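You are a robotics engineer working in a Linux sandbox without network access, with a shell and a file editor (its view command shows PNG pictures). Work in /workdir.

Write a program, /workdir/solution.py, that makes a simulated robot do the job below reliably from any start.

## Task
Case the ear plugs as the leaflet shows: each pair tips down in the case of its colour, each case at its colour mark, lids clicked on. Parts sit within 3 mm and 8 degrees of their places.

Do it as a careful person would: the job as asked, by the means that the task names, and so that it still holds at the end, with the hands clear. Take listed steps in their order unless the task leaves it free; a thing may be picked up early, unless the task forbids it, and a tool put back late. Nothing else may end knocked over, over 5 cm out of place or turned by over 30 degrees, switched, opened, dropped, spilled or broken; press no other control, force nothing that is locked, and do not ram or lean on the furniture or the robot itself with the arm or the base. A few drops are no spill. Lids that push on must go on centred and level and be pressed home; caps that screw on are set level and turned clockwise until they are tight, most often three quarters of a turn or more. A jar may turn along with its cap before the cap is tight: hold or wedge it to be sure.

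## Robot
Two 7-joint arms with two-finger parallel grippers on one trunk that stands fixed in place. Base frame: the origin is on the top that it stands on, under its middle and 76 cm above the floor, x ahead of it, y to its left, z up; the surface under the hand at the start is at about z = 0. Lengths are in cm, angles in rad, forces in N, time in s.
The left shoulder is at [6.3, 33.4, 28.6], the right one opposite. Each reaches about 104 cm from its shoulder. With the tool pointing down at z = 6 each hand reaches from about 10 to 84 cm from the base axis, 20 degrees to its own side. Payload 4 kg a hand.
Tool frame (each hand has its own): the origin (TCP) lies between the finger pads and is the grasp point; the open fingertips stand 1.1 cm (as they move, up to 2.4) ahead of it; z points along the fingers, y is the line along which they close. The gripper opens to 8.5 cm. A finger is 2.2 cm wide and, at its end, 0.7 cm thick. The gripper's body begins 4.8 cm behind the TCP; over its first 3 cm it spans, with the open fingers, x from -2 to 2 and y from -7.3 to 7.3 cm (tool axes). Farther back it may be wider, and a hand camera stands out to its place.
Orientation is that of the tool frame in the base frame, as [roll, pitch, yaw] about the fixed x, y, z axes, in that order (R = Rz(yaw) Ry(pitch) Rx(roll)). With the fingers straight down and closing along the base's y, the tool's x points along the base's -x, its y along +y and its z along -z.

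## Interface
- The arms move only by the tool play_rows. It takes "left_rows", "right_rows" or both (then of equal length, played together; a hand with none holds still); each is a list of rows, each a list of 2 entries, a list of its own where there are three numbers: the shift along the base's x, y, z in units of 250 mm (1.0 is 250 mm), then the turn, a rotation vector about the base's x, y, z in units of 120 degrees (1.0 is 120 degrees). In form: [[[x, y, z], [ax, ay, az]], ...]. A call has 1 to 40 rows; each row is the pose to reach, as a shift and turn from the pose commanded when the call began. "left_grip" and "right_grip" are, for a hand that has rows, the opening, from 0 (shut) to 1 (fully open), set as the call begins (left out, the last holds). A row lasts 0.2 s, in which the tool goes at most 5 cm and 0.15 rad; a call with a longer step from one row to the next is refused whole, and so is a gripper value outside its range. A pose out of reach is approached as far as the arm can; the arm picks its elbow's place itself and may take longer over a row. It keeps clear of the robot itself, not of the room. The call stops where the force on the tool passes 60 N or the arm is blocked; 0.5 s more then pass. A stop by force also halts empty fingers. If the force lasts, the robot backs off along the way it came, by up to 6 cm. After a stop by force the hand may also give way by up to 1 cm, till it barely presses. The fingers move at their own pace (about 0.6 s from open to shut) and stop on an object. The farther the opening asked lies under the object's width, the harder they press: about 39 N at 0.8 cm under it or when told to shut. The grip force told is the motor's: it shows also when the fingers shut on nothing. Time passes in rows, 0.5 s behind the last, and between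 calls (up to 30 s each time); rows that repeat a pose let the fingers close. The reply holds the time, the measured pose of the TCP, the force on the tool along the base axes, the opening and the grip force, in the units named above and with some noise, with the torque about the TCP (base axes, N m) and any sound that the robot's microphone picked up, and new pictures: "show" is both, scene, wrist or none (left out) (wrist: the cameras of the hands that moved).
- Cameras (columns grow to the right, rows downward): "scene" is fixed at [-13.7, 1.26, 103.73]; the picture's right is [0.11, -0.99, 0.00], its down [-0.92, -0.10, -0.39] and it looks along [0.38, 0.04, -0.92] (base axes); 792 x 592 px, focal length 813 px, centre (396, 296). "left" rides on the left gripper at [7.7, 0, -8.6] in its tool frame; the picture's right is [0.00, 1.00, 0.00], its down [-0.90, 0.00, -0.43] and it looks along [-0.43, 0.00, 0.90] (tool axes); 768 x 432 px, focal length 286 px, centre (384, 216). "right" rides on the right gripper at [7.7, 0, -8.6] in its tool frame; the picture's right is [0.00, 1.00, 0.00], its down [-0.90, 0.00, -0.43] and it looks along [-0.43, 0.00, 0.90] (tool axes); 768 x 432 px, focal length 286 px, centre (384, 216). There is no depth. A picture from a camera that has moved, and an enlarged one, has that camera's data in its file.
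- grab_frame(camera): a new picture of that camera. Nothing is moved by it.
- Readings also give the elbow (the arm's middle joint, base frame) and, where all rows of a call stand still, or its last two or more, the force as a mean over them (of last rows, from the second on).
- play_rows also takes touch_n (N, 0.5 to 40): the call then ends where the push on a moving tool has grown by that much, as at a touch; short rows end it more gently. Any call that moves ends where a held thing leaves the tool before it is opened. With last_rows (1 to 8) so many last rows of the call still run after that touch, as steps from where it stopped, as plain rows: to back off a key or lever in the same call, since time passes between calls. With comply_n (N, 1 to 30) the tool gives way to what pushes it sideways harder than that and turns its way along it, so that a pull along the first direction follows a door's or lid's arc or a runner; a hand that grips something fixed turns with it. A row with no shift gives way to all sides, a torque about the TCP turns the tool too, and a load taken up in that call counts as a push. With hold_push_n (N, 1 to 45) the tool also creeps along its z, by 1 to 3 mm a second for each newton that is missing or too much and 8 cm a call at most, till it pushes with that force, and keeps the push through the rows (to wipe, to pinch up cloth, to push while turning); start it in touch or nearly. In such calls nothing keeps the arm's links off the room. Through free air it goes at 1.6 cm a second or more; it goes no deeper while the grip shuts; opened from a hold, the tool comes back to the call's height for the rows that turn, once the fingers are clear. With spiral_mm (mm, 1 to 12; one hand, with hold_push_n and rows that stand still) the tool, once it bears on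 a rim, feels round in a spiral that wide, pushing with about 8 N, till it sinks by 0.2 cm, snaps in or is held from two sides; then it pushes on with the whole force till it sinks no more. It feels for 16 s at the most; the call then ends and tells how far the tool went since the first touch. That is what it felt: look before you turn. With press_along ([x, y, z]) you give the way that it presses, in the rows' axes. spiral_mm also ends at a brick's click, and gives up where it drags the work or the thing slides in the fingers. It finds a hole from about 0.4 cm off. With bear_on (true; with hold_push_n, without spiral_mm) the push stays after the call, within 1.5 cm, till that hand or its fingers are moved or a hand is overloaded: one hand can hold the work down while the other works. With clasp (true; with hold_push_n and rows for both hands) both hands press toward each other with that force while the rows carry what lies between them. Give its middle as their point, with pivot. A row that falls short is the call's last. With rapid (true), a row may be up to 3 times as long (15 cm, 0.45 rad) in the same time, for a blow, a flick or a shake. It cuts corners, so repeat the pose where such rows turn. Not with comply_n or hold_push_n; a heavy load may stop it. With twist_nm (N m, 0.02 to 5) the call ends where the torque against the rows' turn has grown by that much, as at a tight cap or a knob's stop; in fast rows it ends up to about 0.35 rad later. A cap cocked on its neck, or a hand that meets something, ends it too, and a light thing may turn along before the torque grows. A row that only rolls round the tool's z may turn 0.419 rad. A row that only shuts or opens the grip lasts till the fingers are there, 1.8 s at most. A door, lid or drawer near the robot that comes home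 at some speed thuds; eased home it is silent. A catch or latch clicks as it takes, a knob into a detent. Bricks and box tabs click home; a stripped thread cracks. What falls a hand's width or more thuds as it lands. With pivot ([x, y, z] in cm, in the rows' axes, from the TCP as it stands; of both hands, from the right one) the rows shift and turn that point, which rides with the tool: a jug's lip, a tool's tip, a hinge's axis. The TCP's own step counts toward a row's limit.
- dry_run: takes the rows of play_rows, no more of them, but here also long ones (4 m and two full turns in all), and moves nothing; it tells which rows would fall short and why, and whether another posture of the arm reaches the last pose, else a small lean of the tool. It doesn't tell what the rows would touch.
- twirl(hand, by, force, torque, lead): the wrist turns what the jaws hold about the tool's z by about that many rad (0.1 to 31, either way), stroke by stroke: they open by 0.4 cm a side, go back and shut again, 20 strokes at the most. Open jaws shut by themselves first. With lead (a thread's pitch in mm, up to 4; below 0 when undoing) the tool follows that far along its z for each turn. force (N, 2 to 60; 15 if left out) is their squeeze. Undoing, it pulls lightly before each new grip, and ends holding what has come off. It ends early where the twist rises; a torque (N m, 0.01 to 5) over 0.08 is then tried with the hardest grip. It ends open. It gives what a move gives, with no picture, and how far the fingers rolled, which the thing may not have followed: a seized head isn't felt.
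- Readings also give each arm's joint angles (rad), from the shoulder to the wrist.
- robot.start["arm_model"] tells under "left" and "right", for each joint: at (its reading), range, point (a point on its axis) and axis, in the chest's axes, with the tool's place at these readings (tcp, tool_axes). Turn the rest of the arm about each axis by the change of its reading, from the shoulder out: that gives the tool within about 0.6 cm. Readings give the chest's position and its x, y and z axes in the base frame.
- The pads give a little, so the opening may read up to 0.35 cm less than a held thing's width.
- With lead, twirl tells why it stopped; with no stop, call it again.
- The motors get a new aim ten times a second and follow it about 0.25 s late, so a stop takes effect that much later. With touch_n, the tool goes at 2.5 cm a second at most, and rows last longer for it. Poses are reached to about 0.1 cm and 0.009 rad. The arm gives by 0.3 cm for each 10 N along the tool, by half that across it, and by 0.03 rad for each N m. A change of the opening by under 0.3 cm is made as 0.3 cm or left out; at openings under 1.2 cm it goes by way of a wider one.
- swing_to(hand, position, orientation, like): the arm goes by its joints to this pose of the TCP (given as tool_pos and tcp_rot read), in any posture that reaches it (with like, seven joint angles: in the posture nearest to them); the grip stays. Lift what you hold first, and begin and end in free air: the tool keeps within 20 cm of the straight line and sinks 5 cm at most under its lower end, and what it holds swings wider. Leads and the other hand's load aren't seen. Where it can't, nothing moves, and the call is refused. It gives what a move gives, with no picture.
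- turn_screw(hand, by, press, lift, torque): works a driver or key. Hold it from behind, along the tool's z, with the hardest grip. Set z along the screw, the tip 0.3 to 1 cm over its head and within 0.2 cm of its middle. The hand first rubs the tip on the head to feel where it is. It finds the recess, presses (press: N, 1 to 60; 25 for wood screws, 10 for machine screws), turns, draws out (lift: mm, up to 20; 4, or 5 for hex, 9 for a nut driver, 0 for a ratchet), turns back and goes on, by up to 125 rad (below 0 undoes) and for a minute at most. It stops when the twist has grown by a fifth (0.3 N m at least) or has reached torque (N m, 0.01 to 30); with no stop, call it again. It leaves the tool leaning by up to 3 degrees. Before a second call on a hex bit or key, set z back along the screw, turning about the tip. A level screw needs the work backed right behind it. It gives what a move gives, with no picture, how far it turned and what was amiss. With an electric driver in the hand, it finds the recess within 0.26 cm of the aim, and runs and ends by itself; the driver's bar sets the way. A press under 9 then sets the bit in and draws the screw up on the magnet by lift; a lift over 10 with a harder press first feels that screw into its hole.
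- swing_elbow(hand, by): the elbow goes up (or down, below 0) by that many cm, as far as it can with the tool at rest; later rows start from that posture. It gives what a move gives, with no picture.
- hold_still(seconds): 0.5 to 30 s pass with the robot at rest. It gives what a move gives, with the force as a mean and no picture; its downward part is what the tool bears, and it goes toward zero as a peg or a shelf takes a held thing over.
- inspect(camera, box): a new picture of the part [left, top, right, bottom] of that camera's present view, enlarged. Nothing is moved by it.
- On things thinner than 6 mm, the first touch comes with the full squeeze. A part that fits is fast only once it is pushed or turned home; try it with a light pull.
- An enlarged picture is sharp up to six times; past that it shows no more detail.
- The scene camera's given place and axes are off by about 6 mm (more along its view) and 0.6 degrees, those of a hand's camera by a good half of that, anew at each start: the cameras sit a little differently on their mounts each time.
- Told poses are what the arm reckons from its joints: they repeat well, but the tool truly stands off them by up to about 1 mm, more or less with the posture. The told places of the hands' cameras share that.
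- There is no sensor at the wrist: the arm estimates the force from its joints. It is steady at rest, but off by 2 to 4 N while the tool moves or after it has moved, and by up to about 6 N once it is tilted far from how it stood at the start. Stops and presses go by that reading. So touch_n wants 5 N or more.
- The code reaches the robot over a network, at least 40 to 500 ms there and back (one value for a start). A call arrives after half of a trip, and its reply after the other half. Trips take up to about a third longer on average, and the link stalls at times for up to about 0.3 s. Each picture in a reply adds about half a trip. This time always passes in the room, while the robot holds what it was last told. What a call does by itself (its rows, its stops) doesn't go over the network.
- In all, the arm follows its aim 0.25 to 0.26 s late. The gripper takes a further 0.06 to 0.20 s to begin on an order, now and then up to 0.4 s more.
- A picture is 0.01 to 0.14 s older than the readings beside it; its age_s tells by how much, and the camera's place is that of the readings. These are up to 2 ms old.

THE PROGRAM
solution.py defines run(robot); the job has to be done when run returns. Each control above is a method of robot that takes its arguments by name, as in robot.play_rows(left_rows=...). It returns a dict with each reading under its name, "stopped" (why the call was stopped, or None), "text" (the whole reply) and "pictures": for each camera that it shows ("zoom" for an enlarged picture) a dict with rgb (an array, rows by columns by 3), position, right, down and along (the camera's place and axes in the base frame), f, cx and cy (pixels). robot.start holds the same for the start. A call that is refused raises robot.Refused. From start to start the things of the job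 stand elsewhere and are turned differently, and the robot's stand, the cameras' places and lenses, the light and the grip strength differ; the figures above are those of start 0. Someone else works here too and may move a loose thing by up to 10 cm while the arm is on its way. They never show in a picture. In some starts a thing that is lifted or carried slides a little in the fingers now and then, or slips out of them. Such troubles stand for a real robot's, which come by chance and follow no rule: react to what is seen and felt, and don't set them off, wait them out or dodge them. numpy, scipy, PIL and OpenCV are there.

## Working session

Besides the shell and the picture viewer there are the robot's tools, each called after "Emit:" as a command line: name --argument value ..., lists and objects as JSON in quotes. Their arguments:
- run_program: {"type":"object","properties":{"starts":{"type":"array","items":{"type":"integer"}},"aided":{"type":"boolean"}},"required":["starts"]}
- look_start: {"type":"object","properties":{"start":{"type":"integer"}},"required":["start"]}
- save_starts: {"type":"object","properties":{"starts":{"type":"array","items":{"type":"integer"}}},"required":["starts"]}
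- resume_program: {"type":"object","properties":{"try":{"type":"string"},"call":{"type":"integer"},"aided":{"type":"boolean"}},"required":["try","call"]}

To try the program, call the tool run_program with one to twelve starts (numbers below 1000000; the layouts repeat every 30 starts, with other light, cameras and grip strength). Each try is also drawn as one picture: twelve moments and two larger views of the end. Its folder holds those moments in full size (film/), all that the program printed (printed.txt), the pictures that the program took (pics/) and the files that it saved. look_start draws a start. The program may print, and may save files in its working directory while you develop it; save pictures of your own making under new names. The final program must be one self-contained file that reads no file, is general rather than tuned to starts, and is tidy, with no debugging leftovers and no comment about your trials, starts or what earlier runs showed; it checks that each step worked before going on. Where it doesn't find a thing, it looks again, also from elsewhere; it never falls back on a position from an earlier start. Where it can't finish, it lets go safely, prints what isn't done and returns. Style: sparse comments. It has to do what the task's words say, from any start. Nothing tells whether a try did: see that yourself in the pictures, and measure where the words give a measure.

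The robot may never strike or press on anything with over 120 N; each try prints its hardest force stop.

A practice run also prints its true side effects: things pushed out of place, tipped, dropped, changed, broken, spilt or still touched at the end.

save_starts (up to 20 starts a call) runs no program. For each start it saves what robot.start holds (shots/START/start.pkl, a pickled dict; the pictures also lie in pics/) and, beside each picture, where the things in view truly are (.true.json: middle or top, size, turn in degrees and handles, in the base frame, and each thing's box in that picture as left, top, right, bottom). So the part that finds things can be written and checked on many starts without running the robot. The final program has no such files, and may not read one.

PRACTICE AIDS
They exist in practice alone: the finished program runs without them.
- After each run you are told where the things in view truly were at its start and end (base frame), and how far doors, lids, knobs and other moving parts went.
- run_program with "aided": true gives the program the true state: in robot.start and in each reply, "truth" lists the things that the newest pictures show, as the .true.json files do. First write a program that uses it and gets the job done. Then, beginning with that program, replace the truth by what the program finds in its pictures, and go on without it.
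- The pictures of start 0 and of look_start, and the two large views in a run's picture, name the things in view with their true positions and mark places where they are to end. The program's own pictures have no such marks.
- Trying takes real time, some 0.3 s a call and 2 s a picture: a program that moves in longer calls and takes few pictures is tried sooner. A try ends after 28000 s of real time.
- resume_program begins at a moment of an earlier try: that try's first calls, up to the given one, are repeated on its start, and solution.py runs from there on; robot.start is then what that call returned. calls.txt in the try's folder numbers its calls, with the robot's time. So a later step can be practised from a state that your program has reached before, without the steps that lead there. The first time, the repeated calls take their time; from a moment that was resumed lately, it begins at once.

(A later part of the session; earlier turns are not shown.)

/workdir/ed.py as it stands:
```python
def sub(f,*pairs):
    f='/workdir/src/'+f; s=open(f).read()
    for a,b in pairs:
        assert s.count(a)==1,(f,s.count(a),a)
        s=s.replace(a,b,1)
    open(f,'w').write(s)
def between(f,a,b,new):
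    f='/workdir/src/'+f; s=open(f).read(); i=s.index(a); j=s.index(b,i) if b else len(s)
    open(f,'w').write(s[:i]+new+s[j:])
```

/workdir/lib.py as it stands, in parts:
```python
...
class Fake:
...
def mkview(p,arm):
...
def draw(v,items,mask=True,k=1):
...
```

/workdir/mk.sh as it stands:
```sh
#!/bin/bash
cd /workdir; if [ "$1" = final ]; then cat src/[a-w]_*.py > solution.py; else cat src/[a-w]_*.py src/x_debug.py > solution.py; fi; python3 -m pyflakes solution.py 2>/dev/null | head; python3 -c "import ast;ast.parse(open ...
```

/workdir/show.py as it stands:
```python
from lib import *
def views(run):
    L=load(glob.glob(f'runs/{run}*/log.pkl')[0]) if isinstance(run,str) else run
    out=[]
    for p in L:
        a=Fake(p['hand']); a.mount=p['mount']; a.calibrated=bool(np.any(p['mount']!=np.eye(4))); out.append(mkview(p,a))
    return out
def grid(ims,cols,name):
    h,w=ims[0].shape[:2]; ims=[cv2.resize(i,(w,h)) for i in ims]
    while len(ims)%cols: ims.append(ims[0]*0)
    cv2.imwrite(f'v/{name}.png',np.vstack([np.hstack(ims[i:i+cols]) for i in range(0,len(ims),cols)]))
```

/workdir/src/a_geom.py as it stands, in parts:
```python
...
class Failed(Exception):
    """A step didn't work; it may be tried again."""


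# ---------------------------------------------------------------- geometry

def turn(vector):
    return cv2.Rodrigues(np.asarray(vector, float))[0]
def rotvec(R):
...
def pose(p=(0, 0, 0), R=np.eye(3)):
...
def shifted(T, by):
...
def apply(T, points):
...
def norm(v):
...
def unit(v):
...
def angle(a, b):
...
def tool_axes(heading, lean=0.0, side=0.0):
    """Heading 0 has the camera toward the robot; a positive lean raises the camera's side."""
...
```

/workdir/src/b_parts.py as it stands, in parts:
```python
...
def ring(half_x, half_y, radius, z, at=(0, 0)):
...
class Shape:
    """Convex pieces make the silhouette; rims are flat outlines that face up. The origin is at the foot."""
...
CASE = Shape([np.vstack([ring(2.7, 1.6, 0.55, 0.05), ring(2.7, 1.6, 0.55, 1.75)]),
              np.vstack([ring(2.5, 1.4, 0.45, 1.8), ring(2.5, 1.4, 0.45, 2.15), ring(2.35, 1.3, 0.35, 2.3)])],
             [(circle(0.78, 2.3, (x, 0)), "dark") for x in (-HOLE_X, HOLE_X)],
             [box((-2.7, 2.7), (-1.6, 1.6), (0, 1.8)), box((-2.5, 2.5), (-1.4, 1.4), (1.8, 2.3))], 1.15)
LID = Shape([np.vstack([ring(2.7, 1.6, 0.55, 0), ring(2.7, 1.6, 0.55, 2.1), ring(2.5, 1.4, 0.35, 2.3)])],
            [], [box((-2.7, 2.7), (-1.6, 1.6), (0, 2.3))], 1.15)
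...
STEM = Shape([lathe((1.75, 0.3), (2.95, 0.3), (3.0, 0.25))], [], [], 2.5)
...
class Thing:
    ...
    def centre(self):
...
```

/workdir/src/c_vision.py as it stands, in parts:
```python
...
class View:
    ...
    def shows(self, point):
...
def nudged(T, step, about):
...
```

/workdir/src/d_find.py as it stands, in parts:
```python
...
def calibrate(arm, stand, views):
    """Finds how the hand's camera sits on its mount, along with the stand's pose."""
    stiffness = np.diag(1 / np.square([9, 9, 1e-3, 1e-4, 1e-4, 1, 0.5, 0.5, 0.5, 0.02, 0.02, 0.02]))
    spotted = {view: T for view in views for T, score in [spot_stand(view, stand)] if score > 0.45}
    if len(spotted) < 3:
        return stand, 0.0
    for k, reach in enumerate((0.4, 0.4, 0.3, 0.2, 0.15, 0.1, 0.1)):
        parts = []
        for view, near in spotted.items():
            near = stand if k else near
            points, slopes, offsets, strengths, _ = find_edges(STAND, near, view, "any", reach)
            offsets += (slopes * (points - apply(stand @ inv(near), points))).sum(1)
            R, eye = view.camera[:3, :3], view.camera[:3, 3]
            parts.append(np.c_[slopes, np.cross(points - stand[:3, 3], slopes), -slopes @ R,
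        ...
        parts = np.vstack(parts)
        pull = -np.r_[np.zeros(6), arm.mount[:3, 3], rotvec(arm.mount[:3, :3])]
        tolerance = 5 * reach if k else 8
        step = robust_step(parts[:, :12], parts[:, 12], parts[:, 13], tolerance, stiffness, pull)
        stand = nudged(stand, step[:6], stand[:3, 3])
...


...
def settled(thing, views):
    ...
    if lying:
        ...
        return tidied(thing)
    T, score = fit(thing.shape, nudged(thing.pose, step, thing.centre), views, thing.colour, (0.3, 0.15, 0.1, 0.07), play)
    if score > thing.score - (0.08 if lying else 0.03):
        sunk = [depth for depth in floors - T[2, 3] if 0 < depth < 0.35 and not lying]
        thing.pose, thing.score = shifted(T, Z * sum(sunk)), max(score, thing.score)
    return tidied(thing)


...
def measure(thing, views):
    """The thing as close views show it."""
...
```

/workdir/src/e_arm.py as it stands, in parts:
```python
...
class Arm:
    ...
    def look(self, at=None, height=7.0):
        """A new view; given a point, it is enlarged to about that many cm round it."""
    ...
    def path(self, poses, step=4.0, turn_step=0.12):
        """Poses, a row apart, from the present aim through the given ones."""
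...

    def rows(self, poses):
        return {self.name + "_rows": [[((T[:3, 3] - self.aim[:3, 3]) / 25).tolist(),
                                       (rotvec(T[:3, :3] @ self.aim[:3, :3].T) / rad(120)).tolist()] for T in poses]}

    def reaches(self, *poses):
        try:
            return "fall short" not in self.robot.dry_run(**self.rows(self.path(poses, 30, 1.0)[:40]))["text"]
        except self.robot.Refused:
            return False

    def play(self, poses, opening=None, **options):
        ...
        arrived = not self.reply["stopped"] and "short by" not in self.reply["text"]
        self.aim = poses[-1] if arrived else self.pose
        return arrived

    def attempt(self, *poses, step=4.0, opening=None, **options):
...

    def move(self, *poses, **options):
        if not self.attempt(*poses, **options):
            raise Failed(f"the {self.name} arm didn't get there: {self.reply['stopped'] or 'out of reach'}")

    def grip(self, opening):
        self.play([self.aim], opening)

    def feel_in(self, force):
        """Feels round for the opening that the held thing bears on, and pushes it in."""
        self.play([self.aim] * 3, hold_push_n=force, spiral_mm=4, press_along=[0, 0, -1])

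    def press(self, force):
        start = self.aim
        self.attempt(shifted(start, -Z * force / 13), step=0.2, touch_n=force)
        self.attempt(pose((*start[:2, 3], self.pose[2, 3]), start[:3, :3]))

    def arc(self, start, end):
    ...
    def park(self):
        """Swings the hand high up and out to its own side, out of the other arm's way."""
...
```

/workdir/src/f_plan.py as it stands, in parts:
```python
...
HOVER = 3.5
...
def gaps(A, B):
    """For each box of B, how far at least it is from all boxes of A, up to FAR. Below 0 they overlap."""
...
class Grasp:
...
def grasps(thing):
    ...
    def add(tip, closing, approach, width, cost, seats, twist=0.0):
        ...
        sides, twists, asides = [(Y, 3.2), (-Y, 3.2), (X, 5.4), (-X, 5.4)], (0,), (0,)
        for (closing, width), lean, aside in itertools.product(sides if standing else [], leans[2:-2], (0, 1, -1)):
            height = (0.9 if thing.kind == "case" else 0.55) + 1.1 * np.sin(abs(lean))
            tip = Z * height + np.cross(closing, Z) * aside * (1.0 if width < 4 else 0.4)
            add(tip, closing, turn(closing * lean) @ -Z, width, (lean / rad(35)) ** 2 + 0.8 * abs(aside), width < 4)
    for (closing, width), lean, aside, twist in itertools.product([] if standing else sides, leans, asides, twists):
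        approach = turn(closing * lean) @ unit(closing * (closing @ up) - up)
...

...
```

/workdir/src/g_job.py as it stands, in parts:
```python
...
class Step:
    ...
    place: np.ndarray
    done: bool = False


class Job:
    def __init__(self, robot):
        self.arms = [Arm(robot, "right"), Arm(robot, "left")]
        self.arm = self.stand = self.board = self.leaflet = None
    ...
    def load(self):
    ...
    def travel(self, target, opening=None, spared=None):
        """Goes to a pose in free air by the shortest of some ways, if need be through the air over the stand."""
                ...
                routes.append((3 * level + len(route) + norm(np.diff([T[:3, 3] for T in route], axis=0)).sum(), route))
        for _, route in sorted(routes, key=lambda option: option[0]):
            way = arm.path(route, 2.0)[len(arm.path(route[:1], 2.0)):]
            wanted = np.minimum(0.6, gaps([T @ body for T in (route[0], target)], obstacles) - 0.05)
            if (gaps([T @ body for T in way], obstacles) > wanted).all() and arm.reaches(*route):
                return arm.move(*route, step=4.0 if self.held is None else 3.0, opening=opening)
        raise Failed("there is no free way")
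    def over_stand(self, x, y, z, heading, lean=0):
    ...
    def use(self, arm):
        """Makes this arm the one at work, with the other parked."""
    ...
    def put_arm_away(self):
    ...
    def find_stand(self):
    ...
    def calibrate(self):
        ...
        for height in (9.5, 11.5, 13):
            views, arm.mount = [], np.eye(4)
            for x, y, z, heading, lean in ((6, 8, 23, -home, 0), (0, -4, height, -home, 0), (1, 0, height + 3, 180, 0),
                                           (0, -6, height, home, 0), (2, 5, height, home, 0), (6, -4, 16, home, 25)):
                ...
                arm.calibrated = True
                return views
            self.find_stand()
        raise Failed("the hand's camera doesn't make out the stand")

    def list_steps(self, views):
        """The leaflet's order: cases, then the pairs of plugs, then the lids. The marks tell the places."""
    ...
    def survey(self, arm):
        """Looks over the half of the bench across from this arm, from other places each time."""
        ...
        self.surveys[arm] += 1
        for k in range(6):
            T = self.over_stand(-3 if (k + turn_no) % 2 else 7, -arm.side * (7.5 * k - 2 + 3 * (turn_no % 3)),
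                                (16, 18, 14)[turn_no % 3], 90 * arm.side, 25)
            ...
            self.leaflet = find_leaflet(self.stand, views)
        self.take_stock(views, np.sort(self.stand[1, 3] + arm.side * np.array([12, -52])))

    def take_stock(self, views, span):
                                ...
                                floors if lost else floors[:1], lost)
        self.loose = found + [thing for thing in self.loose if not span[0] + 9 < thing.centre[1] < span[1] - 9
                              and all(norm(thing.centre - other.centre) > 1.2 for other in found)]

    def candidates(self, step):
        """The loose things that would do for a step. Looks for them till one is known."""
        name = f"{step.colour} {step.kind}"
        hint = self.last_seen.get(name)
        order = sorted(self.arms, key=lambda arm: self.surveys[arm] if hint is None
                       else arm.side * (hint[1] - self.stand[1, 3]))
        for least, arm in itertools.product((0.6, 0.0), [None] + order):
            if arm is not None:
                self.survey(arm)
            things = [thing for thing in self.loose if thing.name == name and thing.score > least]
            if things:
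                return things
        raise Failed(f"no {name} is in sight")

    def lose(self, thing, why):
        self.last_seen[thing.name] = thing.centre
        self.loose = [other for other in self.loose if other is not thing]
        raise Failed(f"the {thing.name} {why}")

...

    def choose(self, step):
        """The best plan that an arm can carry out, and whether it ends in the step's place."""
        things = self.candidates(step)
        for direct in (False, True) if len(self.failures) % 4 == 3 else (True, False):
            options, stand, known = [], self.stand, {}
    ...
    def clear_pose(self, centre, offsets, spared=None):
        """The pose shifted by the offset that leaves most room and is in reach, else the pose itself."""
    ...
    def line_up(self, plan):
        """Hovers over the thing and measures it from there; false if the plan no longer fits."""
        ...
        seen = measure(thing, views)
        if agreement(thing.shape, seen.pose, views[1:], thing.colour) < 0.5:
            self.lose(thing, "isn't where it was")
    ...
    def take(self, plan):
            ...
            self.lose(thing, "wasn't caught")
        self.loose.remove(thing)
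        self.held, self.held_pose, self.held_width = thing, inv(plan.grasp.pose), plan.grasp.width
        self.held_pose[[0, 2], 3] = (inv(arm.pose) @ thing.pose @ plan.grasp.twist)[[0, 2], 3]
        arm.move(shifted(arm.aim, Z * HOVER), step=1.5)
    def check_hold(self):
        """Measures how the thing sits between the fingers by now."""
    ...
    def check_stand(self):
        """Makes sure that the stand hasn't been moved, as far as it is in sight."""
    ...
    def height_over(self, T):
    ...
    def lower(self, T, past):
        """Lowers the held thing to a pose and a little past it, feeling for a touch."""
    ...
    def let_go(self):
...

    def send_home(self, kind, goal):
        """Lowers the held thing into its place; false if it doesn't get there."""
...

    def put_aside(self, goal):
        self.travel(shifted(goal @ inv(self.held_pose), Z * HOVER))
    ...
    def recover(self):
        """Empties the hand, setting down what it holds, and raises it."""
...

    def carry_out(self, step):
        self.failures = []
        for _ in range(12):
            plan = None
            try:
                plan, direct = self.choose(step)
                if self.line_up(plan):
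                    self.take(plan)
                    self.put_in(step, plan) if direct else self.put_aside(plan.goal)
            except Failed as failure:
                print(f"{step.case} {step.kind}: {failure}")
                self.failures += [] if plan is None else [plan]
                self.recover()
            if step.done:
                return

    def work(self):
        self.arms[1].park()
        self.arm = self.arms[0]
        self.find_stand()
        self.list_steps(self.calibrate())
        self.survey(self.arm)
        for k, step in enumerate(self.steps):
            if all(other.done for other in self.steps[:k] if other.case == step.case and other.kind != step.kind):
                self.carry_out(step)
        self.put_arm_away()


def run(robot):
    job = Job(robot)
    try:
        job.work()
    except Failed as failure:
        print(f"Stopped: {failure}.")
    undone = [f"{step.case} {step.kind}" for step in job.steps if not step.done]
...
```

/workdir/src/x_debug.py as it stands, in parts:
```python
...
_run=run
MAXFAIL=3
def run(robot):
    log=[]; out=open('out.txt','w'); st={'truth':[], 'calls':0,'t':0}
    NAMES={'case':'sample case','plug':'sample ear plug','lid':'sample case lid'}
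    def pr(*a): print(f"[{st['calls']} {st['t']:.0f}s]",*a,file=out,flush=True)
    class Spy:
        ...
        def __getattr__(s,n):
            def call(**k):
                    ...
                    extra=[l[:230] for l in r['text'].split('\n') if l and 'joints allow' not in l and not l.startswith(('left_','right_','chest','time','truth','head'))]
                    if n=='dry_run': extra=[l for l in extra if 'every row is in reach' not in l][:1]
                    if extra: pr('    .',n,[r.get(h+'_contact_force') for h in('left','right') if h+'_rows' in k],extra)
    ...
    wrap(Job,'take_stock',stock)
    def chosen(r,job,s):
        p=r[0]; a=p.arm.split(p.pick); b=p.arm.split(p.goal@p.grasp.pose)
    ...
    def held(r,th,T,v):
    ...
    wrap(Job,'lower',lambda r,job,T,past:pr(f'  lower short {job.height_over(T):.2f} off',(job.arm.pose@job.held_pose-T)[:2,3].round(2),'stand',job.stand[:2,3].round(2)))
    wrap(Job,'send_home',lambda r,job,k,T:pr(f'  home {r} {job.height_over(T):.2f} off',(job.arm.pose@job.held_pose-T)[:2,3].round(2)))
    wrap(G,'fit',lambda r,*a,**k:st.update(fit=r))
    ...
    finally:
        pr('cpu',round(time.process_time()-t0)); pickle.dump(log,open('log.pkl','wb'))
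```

Emit:
resume_program --try "019_start27" --call 63 --aided true

```text
start 27: the program ran to its end; ended at 256 s after 135 calls; force stops 0; side effects: sampler case red is still touched; picture: runs/025_start27/film.png
truly, at the start (base frame, cm): sample case middle [14.2, 26.3, 1.8], turned 148.0 degrees; sample ear plug middle [21.3, -32.4, 2.6], turned -90.0 degrees; sample ear plug middle [24.1, -26.5, 2.4], turned -159.0 degrees; sample case middle [24.3, 12.6, 2.1], turned 84.0 degrees; sample ear plug middle [14.0, -20.8, 0.6], turned -94.0 degrees; sample ear plug middle [27.9, -40.8, 1.5], turned -86.0 degrees; sample case middle [27.6, 20.4, 2.1], turned -167.0 degrees; sample ear plug middle [14.6, -38.3, 1.5], turned -127.0 degrees; sample ear plug middle [27.7, -28.2, 2.6], turned -90.0 degrees; sample case middle [15.7, 15.1, 2.1], turned -30.0 degrees; sample ear plug middle [32.7, -33.9, 2.4], turned 93.0 degrees; sample case lid middle [35.3, 8.2, 2.1], turned -86.0 degrees; sample case lid middle [35.3, -0.6, 2.1], turned -96.0 degrees; sample case lid middle [35.3, -9.4, 2.1], turned -87.0 degrees; sample case lid middle [35.3, -18.2, 2.1], turned -92.0 degrees; sampler leaflet middle [51.0, 8.5, 13.3], turned -90.0 degrees
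truly, at the end (base frame, cm): sample case middle [25.4, 4.6, 4.0], turned 91.0 degrees; sample ear plug middle [21.3, -32.4, 2.6], turned -90.0 degrees; sample case middle [24.3, 12.6, 2.1], turned 84.0 degrees; sample ear plug middle [14.0, -20.8, 0.6], turned -94.0 degrees; sample ear plug middle [27.9, -40.8, 1.5], turned -86.0 degrees; sample case middle [27.6, 20.4, 2.1], turned -167.0 degrees; sample ear plug middle [14.6, -38.3, 1.5], turned -127.0 degrees; sample case middle [15.7, 15.1, 2.1], turned -30.0 degrees; sample ear plug middle [32.7, -33.9, 2.4], turned 93.0 degrees; sample case lid middle [35.3, 8.2, 2.1], turned -86.0 degrees; sample case lid middle [35.3, -0.6, 2.1], turned -96.0 degrees; sample case lid middle [35.3, -9.4, 2.1], turned -87.0 degrees; sample case lid middle [35.3, -18.2, 2.1], turned -92.0 degrees; sample stand middle [24.3, -5.0, 2.0], turned -90.0 degrees; grey parts board middle [27.5, -5.0, 1.4], turned -90.0 degrees; sampler leaflet middle [51.0, 8.5, 13.3], turned -90.0 degrees
```

```bash
cd /workdir && cat > t8.py <<'E'
from dbg import *
V0=views('019_start27'); mount=V0[15].p['mount']; stand=V0[15].p['stand']; seat=stand@V0[15].p['step'][2]
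L=pickle.load(open(glob.glob('runs/025*/lodged.pkl')[0],'rb')); W=[]
for p in L:
    a=Fake('right'); a.mount=mount; a.calibrated=True; p['tool']=pose(p['pos'],Rotation.from_euler('xyz',p['rot']).as_matrix()); W.append(mkview(p,a))
if __name__=='__main__':
    for v in W: print(v.p['t'])
    grid([draw(W[k],[(CASE,seat)]) for k in (0,1,3,5,7,9)],3,'a'); im=cv2.imread('v/a.png'); cv2.imwrite('v/a.png',cv2.resize(im,None,fx=.7,fy=.7,interpolation=cv2.INTER_AREA))
E
python3 t8.py
```

```text
([25.4, 4.3, 3.5], 0, 90.0)
([25.2, 4.3, 3.9], 17, 89.0)
([25.4, 4.3, 3.8], 15, 91.0)
([25.5, 4.3, 3.5], 0, 90.0)
([25.5, 4.3, 3.5], 0, 91.0)
([25.4, 4.5, 3.8], 9, 90.0)
([25.4, 4.4, 3.8], 9, 90.0)
([25.5, 4.3, 3.5], 0, 90.0)
([25.4, 4.3, 3.5], 0, 90.0)
([25.7, 4.6, 4.3], 0, 90.0)
([25.4, 4.6, 3.9], 9, 90.0)
```

View /workdir/v/a.png

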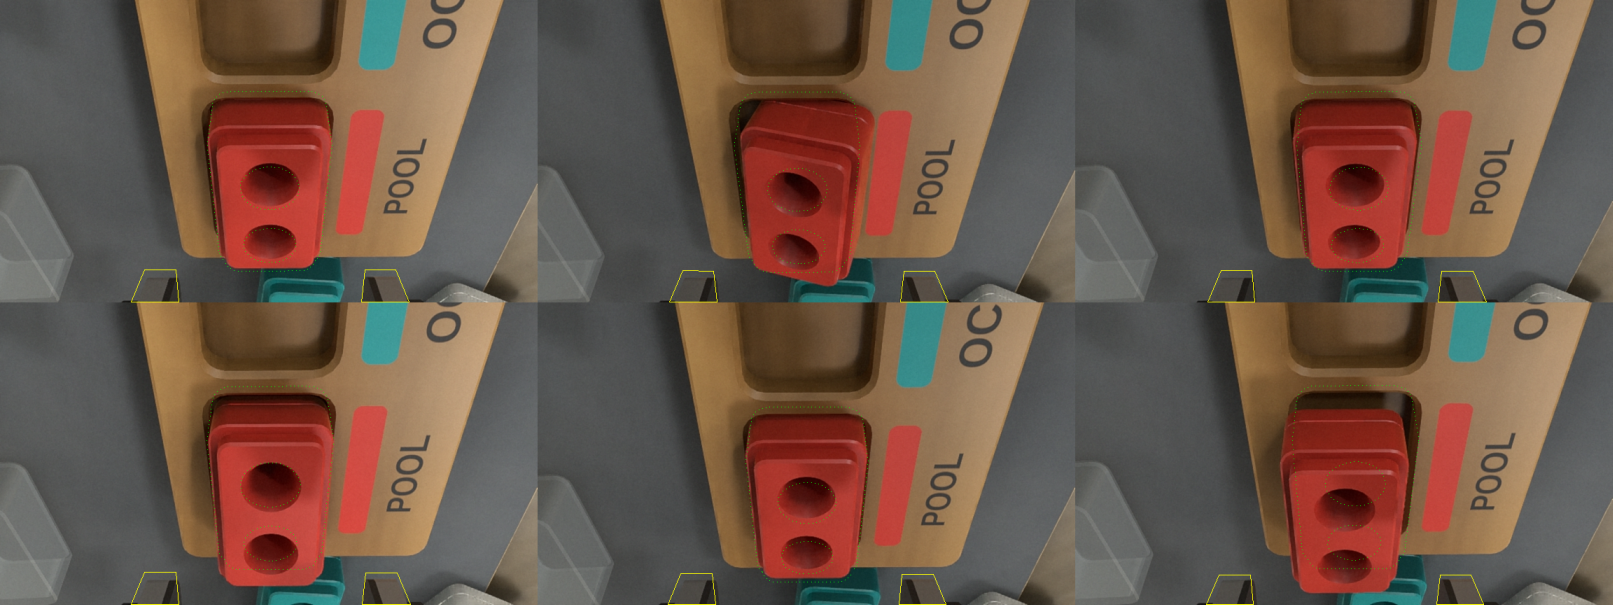

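```bash
cd /workdir && cat > t6.py <<'E'
from t8 import *
SE=Shape([np.vstack([ring(2.7,1.6,.55,.6),ring(2.7,1.6,.55,1.75)]),CASE.pieces[1]],CASE.rims,CASE.boxes,1.15)
def test(v,seat,col):
    T,sc=fit(SE,seat,[v],col,(0.6,0.4,0.25,0.15,0.1,0.07),(0.5,0.5,0.5,0.2,0.2,0.05))
    T2,sc2=fit(SE,seat,[v],col,(0.25,0.15,0.1,0.07),(0.3,0.3,1e-3,1e-4,1e-4,0.05))
    return f"{sc:.2f} t{np.degrees(angle(T[:3,2],Z)):.0f} {(apply(T,Z*1.15)-apply(seat,Z*1.15)).round(2)} flat {sc2:.2f} {(T2-seat)[:2,3].round(2)}".replace('  ',' ')
for v in W: print(v.p['t'][:2],test(v,seat,'red'))
for run in ('022_start12','022_start15','022_start17','022_start27','019_start23','019_start14'):
  for v in views(run):
    p=v.p
    if p['name']=='sits' and p['step'][0]=='case': print(run[-2:],p['step'][1][0],test(v,p['stand']@p['step'][2],p['step'][1]))
E
python3 t6.py
```

```text
([25.4, 4.3, 3.5], 0) 0.88 t1 [ 0.02 -0.16 0.02] flat 0.88 [ 0.02 -0.14]
([25.2, 4.3, 3.9], 17) 0.75 t17 [-0.21 -0.14 0.4 ] flat 0.44 [-0.1 -0.14]
([25.4, 4.3, 3.8], 15) 0.73 t16 [-0.02 -0.11 0.32] flat 0.38 [-0.02 -0.16]
([25.5, 4.3, 3.5], 0) 0.89 t0 [ 0.11 -0.16 0.04] flat 0.89 [ 0.11 -0.13]
([25.5, 4.3, 3.5], 0) 0.88 t0 [ 0.01 -0.14 -0.02] flat 0.88 [ 0.01 -0.16]
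([25.4, 4.5, 3.8], 9) 0.87 t9 [-0.  0.08 0.35] flat 0.50 [-0.01 -0.11]
([25.4, 4.4, 3.8], 9) 0.86 t9 [-0.  0.1  0.31] flat 0.52 [-0.04 -0.11]
([25.5, 4.3, 3.5], 0) 0.89 t1 [-0.  -0.12 -0.06] flat 0.87 [ 0.  -0.17]
([25.4, 4.3, 3.5], 0) 0.89 t0 [ 0.01 -0.19 0.01] flat 0.89 [ 0.01 -0.17]
([25.7, 4.6, 4.3], 0) 0.61 t5 [0.27 0.04 0.64] flat 0.25 [ 0.15 -0.16]
([25.4, 4.6, 3.9], 9) 0.87 t10 [0.01 0.28 0.29] flat 0.47 [-0.02 0.1 ]
12 r 0.82 t2 [0.04 0.13 0.1 ] flat 0.79 [0.05 0.07]
12 t 0.96 t1 [-0.02 0.06 0.03] flat 0.94 [-0.02 0.04]
12 p 0.94 t1 [0.05 0.08 0.04] flat 0.93 [0.05 0.06]
12 w 0.90 t0 [-0.03 -0.14 -0.09] flat 0.88 [-0.03 -0.09]
15 r 0.92 t2 [-0.01 0.23 0.13] flat 0.89 [-0.01 0.15]
15 t 0.96 t1 [0.05 0.03 0. ] flat 0.94 [0.05 0.02]
15 p 0.92 t1 [0.04 0.07 0.05] flat 0.90 [0.04 0.04]
15 w 0.87 t0 [ 0.03 0.01 -0.06] flat 0.86 [0.04 0.03]
17 r 0.90 t2 [0.02 0.24 0.15] flat 0.85 [0.03 0.14]
17 t 0.90 t2 [0.06 0.16 0.05] flat 0.86 [0.06 0.14]
17 p 0.83 t0 [-0.01 0.09 -0.08] flat 0.83 [-0.01 0.21]
17 w 0.90 t1 [ 0.  0.04 -0.01] flat 0.89 [0.01 0.04]
27 r 0.88 t0 [ 0.  -0.12 0.03] flat 0.88 [-0. -0.1]
27 t 0.96 t1 [ 0.03 -0.06 0.01] flat 0.95 [ 0.03 -0.05]
27 p 0.94 t0 [-0.03 -0.08 0.02] flat 0.93 [-0.03 -0.07]
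27 w 0.89 t0 [-0.02 -0.03 -0.05] flat 0.88 [-0.02 -0.05]
23 r 0.86 t2 [-0.01 0.14 0.01] flat 0.82 [-0.  0.13]
23 t 0.95 t1 [-0.02 0.11 -0.01] flat 0.92 [-0.02 0.12]
23 p 0.88 t1 [ 0.01 -0.14 0.04] flat 0.88 [ 0.02 -0.12]
23 w 0.94 t0 [-0.  0.01 -0.02] flat 0.94 [0.  0.03]
14 r 0.90 t2 [-0.02 0.25 0.11] flat 0.85 [-0.01 0.18]
14 t 0.96 t1 [-0.03 0.08 -0.01] flat 0.94 [-0.03 0.08]
14 p 0.86 t1 [-0.03 -0.21 0.13] flat 0.83 [-0.03 -0.12]
14 w 0.78 t0 [-0.03 0.01 -0.11] flat 0.76 [-0.03 -0.07]
```

```bash
cd /workdir && cat > e1.py <<'E'
from ed import *
sub('b_parts.py',
 ('''LID = Shape(''','''CASE_TOP = Shape([np.vstack([ring(2.7, 1.6, 0.55, z) for z in (0.6, 1.75)]), CASE.pieces[1]], CASE.rims, [], 1.15)
LID = Shape('''))
between('e_arm.py','    def rows(','    def reaches(','''    def rows(self, poses):
        rows, last = [], np.zeros(3)
        for T in poses:
            v = rotvec(T[:3, :3] @ self.aim[:3, :3].T)
            last = min(v, v - 2 * np.pi * unit(v), key=lambda w: norm(w - last))
            rows.append([((T[:3, 3] - self.aim[:3, 3]) / 25).tolist(), (last / rad(120)).tolist()])
        return {self.name + "_rows": rows}

''')
sub('e_arm.py',
 ('''        self.aim = poses[-1] if arrived else self.pose
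        return arrived
''','''        if "row's line" in self.reply["text"]:
            way = unit(poses[-1][:3, 3] - self.aim[:3, 3])
            self.aim = shifted(poses[-1], way * (way @ (self.pose - poses[-1])[:3, 3]))
        else:
            self.aim = poses[-1] if arrived and "hold_push_n" not in options else self.pose
        return arrived
'''),
 ('''    def move(self, *poses, **options):
        if not self.attempt(*poses, **options):
            raise Failed(f"the {self.name} arm didn't get there: {self.reply['stopped'] or 'out of reach'}")
''','''    def move(self, *poses, **options):
        """Moves in free air. The aim is kept from drifting off the pose that the arm tells."""
        if not self.attempt(*poses, **options):
            raise Failed(f"the {self.name} arm didn't get there: {self.reply['stopped'] or 'out of reach'}")
        off = (self.pose - self.aim)[:3, 3]
        self.aim = shifted(self.aim, off * (1 if norm(off) > 0.3 else 0.25))
'''),
 ('spiral_mm=4','spiral_mm=3'),
 ('''        start = self.aim
        self.attempt(shifted(start, -Z * force / 13), step=0.2, touch_n=force)
        self.attempt(pose((*start[:2, 3], self.pose[2, 3]), start[:3, :3]))
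''','''        self.attempt(shifted(self.aim, -Z * force / 13), step=0.2, touch_n=force)
        self.attempt(shifted(self.aim, Z * (self.pose - self.aim)[2, 3]))
'''))
sub('d_find.py',
 ('''    T, score = fit(thing.shape, nudged(thing.pose, step, thing.centre), views, thing.colour, (0.3, 0.15, 0.1, 0.07), play)
    if score > thing.score - (0.08 if lying else 0.03):
        sunk = [depth for depth in floors - T[2, 3] if 0 < depth < 0.35 and not lying]
        thing.pose, thing.score = shifted(T, Z * sum(sunk)), max(score, thing.score)
''','''    refit = partial(fit, thing.shape, views=views, colour=thing.colour, reaches=(0.3, 0.15, 0.1, 0.07))
    T, score = refit(nudged(thing.pose, step, thing.centre), play=play)
    if score > thing.score - (0.08 if lying else 0.03):
        for depth in [] if lying else floors - T[2, 3]:
            if 0 < depth < 0.35:
                T = refit(shifted(T, Z * depth), play=FLAT)[0]
        thing.pose, thing.score = T, max(score, thing.score)
'''),
 ('''    """Finds how the hand's camera sits on its mount, along with the stand's pose."""
    stiffness = np.diag(1 / np.square([9, 9, 1e-3, 1e-4, 1e-4, 1, 0.5, 0.5, 0.5, 0.02, 0.02, 0.02]))
''','''    """Finds the stand's pose and, the first time, how the hand's camera sits on its mount."""
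    mount, give = arm.mount, 1e-3 if arm.calibrated else 1
    stiffness = np.diag(1 / np.square(np.r_[FLAT, np.repeat([0.5, 0.02], 3) * give]))
'''),
 ('''        pull = -np.r_[np.zeros(6), arm.mount[:3, 3], rotvec(arm.mount[:3, :3])]
''','''        back = inv(arm.mount) @ mount
        pull = np.r_[np.zeros(6), back[:3, 3], rotvec(back[:3, :3])]
'''))
sub('f_plan.py',
 ('''        for (closing, width), lean, aside in itertools.product(sides if standing else [], leans[2:-2], (0, 1, -1)):
            height = (0.9 if thing.kind == "case" else 0.55) + 1.1 * np.sin(abs(lean))
''','''        for (closing, width), lean, aside, higher in itertools.product(sides if standing else [], leans[2:-2],
                                                                       (0, 1, -1), (0, 0.35)):
            height = (0.9 if thing.kind == "case" else 0.55) + higher + 1.1 * np.sin(abs(lean))
'''),
 ('''            add(tip, closing, turn(closing * lean) @ -Z, width, (lean / rad(35)) ** 2 + 0.8 * abs(aside), width < 4)
''','''            cost = (lean / rad(35)) ** 2 + 0.8 * abs(aside) + 6 * higher
            add(tip, closing, turn(closing * lean) @ -Z, width, cost, width < 4)
'''))
sub('g_job.py',
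 ('''            views, arm.mount = [], np.eye(4)
''','''            views = []
'''),
 ('''                return views
            self.find_stand()''','''                return views
            arm.mount = arm.mount if arm.calibrated else np.eye(4)
            self.find_stand()'''),
 ('for k in range(6):\n            T = self.over_stand(-3','for k in range(-2, 6):\n            T = self.over_stand(-3'),
 ('np.array([12, -52])','np.array([14, -52])'),
 ('''        self.loose = found + [thing for thing in self.loose if not span[0] + 9 < thing.centre[1] < span[1] - 9
                              and all(norm(thing.centre - other.centre) > 1.2 for other in found)]
''','''        for thing in self.loose:
            showing = [view for view in views if view.shows(thing.centre)]
            if all(norm(thing.centre - other.centre) > 1.2 for other in found) and (
                    len(showing) < 2 or thing.score > 0.6 and measure(thing, showing).score > 0.5):
                found.append(thing)
        self.loose = found
'''),
 ('''        for _, route in sorted(routes, key=lambda option: option[0]):
            way = arm.path(route, 2.0)[len(arm.path(route[:1], 2.0)):]
            wanted = np.minimum(0.6, gaps([T @ body for T in (route[0], target)], obstacles) - 0.05)
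            if (gaps([T @ body for T in way], obstacles) > wanted).all() and arm.reaches(*route):
                return''','''
        def free(route):
            way = arm.path(route, 2.0)[len(arm.path(route[:1], 2.0)):]
            wanted = np.minimum(0.6, gaps([T @ body for T in (route[0], target)], obstacles) - 0.05)
            return (gaps([T @ body for T in way], obstacles) > wanted).all()

        for route in itertools.islice(filter(free, (route for _, route in sorted(routes, key=lambda r: r[0]))), 30):
            if arm.reaches(*route):
                return'''),
 ('def choose(self, step):','def choose(self, step, aside_first):'),
 ('(False, True) if len(self.failures) % 4 == 3 else (True, False)','(not aside_first, aside_first)'),
 ('views[1:], thing.colour) < 0.5','views[1:], thing.colour) < 0.3'))
between('g_job.py','    def send_home(','    def put_aside(','''    def send_home(self, kind, goal, feel):
        """Lowers the held thing into its place, or so far that it will drop in; false if it doesn't get there."""
        arm = self.arm
        arm.clicked = False
        self.lower(goal, {"case": 0.15, "plug": 0.0, "lid": 0.3}[kind])
        if kind != "lid":
            return self.height_over(goal) < (0.7 if kind == "plug" else 1.2)
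        for force in (30, 40):
            if not arm.clicked and self.height_over(goal) < 0.8:
                arm.press(force)
            if feel and not arm.clicked and 0.25 < self.height_over(goal) < 0.8:
                arm.feel_in(force)
                self.stands = {}
        return arm.clicked

    def put_in(self, step, plan):
        arm = self.arm
        for again in (False, True):
            above = shifted(plan.goal @ inv(self.held_pose), Z * HOVER)
            self.travel(self.clear_pose(above, (-7.7 * X, 5.5 * X)))
            self.check_hold()
            self.check_stand()
            if self.send_home(step.kind, plan.goal, again):
                break
            arm.move(shifted(arm.aim, Z * HOVER), step=1.5)
        else:
            self.stands = {}
            raise Failed(f"the {self.held.name} doesn't go home")
        thing = self.let_go()
        thing.pose = plan.goal
        step.done = step.kind == "lid" or self.sits(step)
        if not step.done:
            self.lose(thing, "doesn't sit right")

    def sits(self, step):
        """Whether the camera sees a case or plug in its place. A case that has lodged is taken up again."""
        seat = self.stand @ step.place
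        view = self.arm.look(apply(seat, Z * (STEM if step.kind == "plug" else CASE).middle), 7)
        if step.kind == "plug":
            T, score = fit(STEM, seat, [view], "any", (0.25, 0.15, 0.1, 0.07), (0.3, 0.3, 1e-3, 1e-4, 1e-4, 0.05))
            return score > 0.7 and norm(T[:3, 3] - seat[:3, 3]) < 0.35
        case = Thing("case", step.colour, *fit(CASE_TOP, seat, [view], step.colour, (0.6, 0.4, 0.25, 0.15, 0.1, 0.07),
                                               (0.5, 0.5, 0.5, 0.2, 0.2, 0.05)))
        if case.score > 0.55 and (case.tilt > rad(5) or case.pose[2, 3] > seat[2, 3] + 0.35):
            inward = case.pose[:3, 2] if case.tilt > rad(7) else seat[:3, 3] - case.pose[:3, 3]
            step.place = inv(self.stand) @ shifted(seat, 0.13 * unit(inward * (1, 1, 0)))
            self.loose.append(case)
            raise Failed(f"the {case.name} lodged on the pocket's rim")
        return case.score > 0.55

    def sits_after_all(self, step):
        """Has a fresh look at the place of a case or plug that went missing close to it."""
        seat, hint = self.stand @ step.place, self.last_seen.get(step.name)
        if step.kind == "lid" or hint is None or norm(hint[:2] - seat[:2, 3]) > 4:
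            return False
        self.stands = {}
        self.use(self.arm)
        poses = [pose(apply(self.stand @ step.place, Z * 8.5), tool_axes(rad(heading), rad(lean)))
                 for heading in (90 * self.arm.side, -90 * self.arm.side, 180) for lean in (0, 15)]
        self.travel(min(poses, key=self.arm.strain), 3.0)
        return self.sits(step)

''')
between('g_job.py','    def carry_out(','def run(','''    def carry_out(self, step):
        self.failures, plan = [], None
        for attempt in range(12):
            try:
                if plan is not None and self.sits_after_all(step):
                    step.done = True
                    return
                plan = None
                plan, direct = self.choose(step, aside_first=len(self.failures) > 1 and attempt % 4 == 3)
                if self.line_up(plan):
                    self.take(plan)
                    self.put_in(step, plan) if direct else self.put_aside(plan.goal)
            except Failed as failure:
                print(f"{step.case} {step.kind}: {failure}")
                self.failures += [] if plan is None else [plan]
                self.recover()
            if step.done:
                return

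    def work(self):
        self.arms[1].park()
        self.arm = self.arms[0]
        self.find_stand()
        self.list_steps(self.calibrate())
        self.survey(self.arm)
        for k, step in enumerate(self.steps):
            if k and step.kind != self.steps[k - 1].kind:
                self.stands = {}
            if all(other.done for other in self.steps[:k] if other.case == step.case and other.kind != step.kind):
                self.carry_out(step)
        self.put_arm_away()


''')
sub('g_job.py',
 ('''    done: bool = False
''','''    done: bool = False

    @property
    def name(self):
        return f"{self.colour} {self.kind}"
'''),
 ('''        name = f"{step.colour} {step.kind}"
        hint = self.last_seen.get(name)''','''        hint = self.last_seen.get(step.name)'''),
 ('thing.name == name and','thing.name == step.name and'),('f"no {name} is','f"no {step.name} is'),
 ('''        self.loose.remove(thing)
''','''        self.loose.remove(thing)
        self.last_seen.pop(thing.name, None)
'''))
sub('x_debug.py',("def chosen(r,job,s):","def chosen(r,job,s,**k):"),("lambda r,job,k,T:pr(f'  home","lambda r,job,k,T,a:pr(f'  home"),
 ("                    if n=='dry_run'","                    if n=='play_rows' and st.get('job'): st['trace'].append((st['calls'],sys._getframe(3).f_code.co_name,sys._getframe(4).f_code.co_name,st['job'].arm and st['job'].arm.aim.copy(),{a:b for a,b in r.items() if a.endswith('tool_pos')},{a:b[-1] for a,b in k.items() if a.endswith('rows')},r['stopped']))\n                    if n=='dry_run'"),
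 ("st={'truth':[],","st={'trace':[],'truth':[],"),("pickle.dump(log,open('log.pkl','wb'))","pickle.dump(log,open('log.pkl','wb')); pickle.dump(st['trace'],open('trace.pkl','wb'))"),("MAXFAIL=3","MAXFAIL=5"))
E
python3 e1.py && ./mk.sh && python3 -c "import solution" && python3 t6.py | tail -1; grep -n "last_seen" src/g_job.py
```

```text
1500 solution.py
14 w 0.78 t0 [-0.03 0.01 -0.11] flat 0.76 [-0.03 -0.07]
27:        self.last_seen = {}
179:                lost = f"{colour} {kind}" in self.last_seen
195:        hint = self.last_seen.get(step.name)
207:        self.last_seen[thing.name] = thing.centre
324:        self.last_seen.pop(thing.name, None)
420:        seat, hint = self.stand @ step.place, self.last_seen.get(step.name)
450:            self.last_seen[thing.name], self.held = arm.pose[:3, 3], None
```

```bash
cd /workdir && cat > e1.py <<'E'
from ed import *
sub('g_job.py',('''        self.last_seen.pop(thing.name, None)
''',''),
 ('''                self.recover()
            if step.done:''','''                self.recover()
                if isinstance(failure, Missing):
                    return
            if step.done:'''))
between('g_job.py','    def candidates(','    def lose(','''    def candidates(self, step):
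        """The loose things that would do for a step. Looks for them while some are unaccounted for."""
        def known(least):
            return [thing for thing in self.loose if thing.name == step.name and thing.score > least]

        hint = self.last_seen.get(step.name)
        wanted = sum(other.name == step.name and not other.done for other in self.steps)
        order = sorted(self.arms, key=lambda arm: self.surveys[arm] if hint is None
                       else arm.side * (hint[1] - self.stand[1, 3]))
        for k, arm in enumerate(order * 3):
            if (len(known(0.5)) >= wanted if k < 2 else known(0.6 if k < 4 else 0)):
                break
            self.survey(arm)
        if not known(0):
            raise Missing(f"no {step.name} is in sight")
        return known(0.6) or known(0)

''')
sub('a_geom.py',('''    """A step didn't work; it may be tried again."""
''','''    """A step didn't work; it may be tried again."""


class Missing(Failed):
    """A part can't be found anywhere."""
'''))
E
python3 e1.py && ./mk.sh && python3 -c "import solution"; rm -rf runs/*/pics
```

```text
1509 solution.py
```

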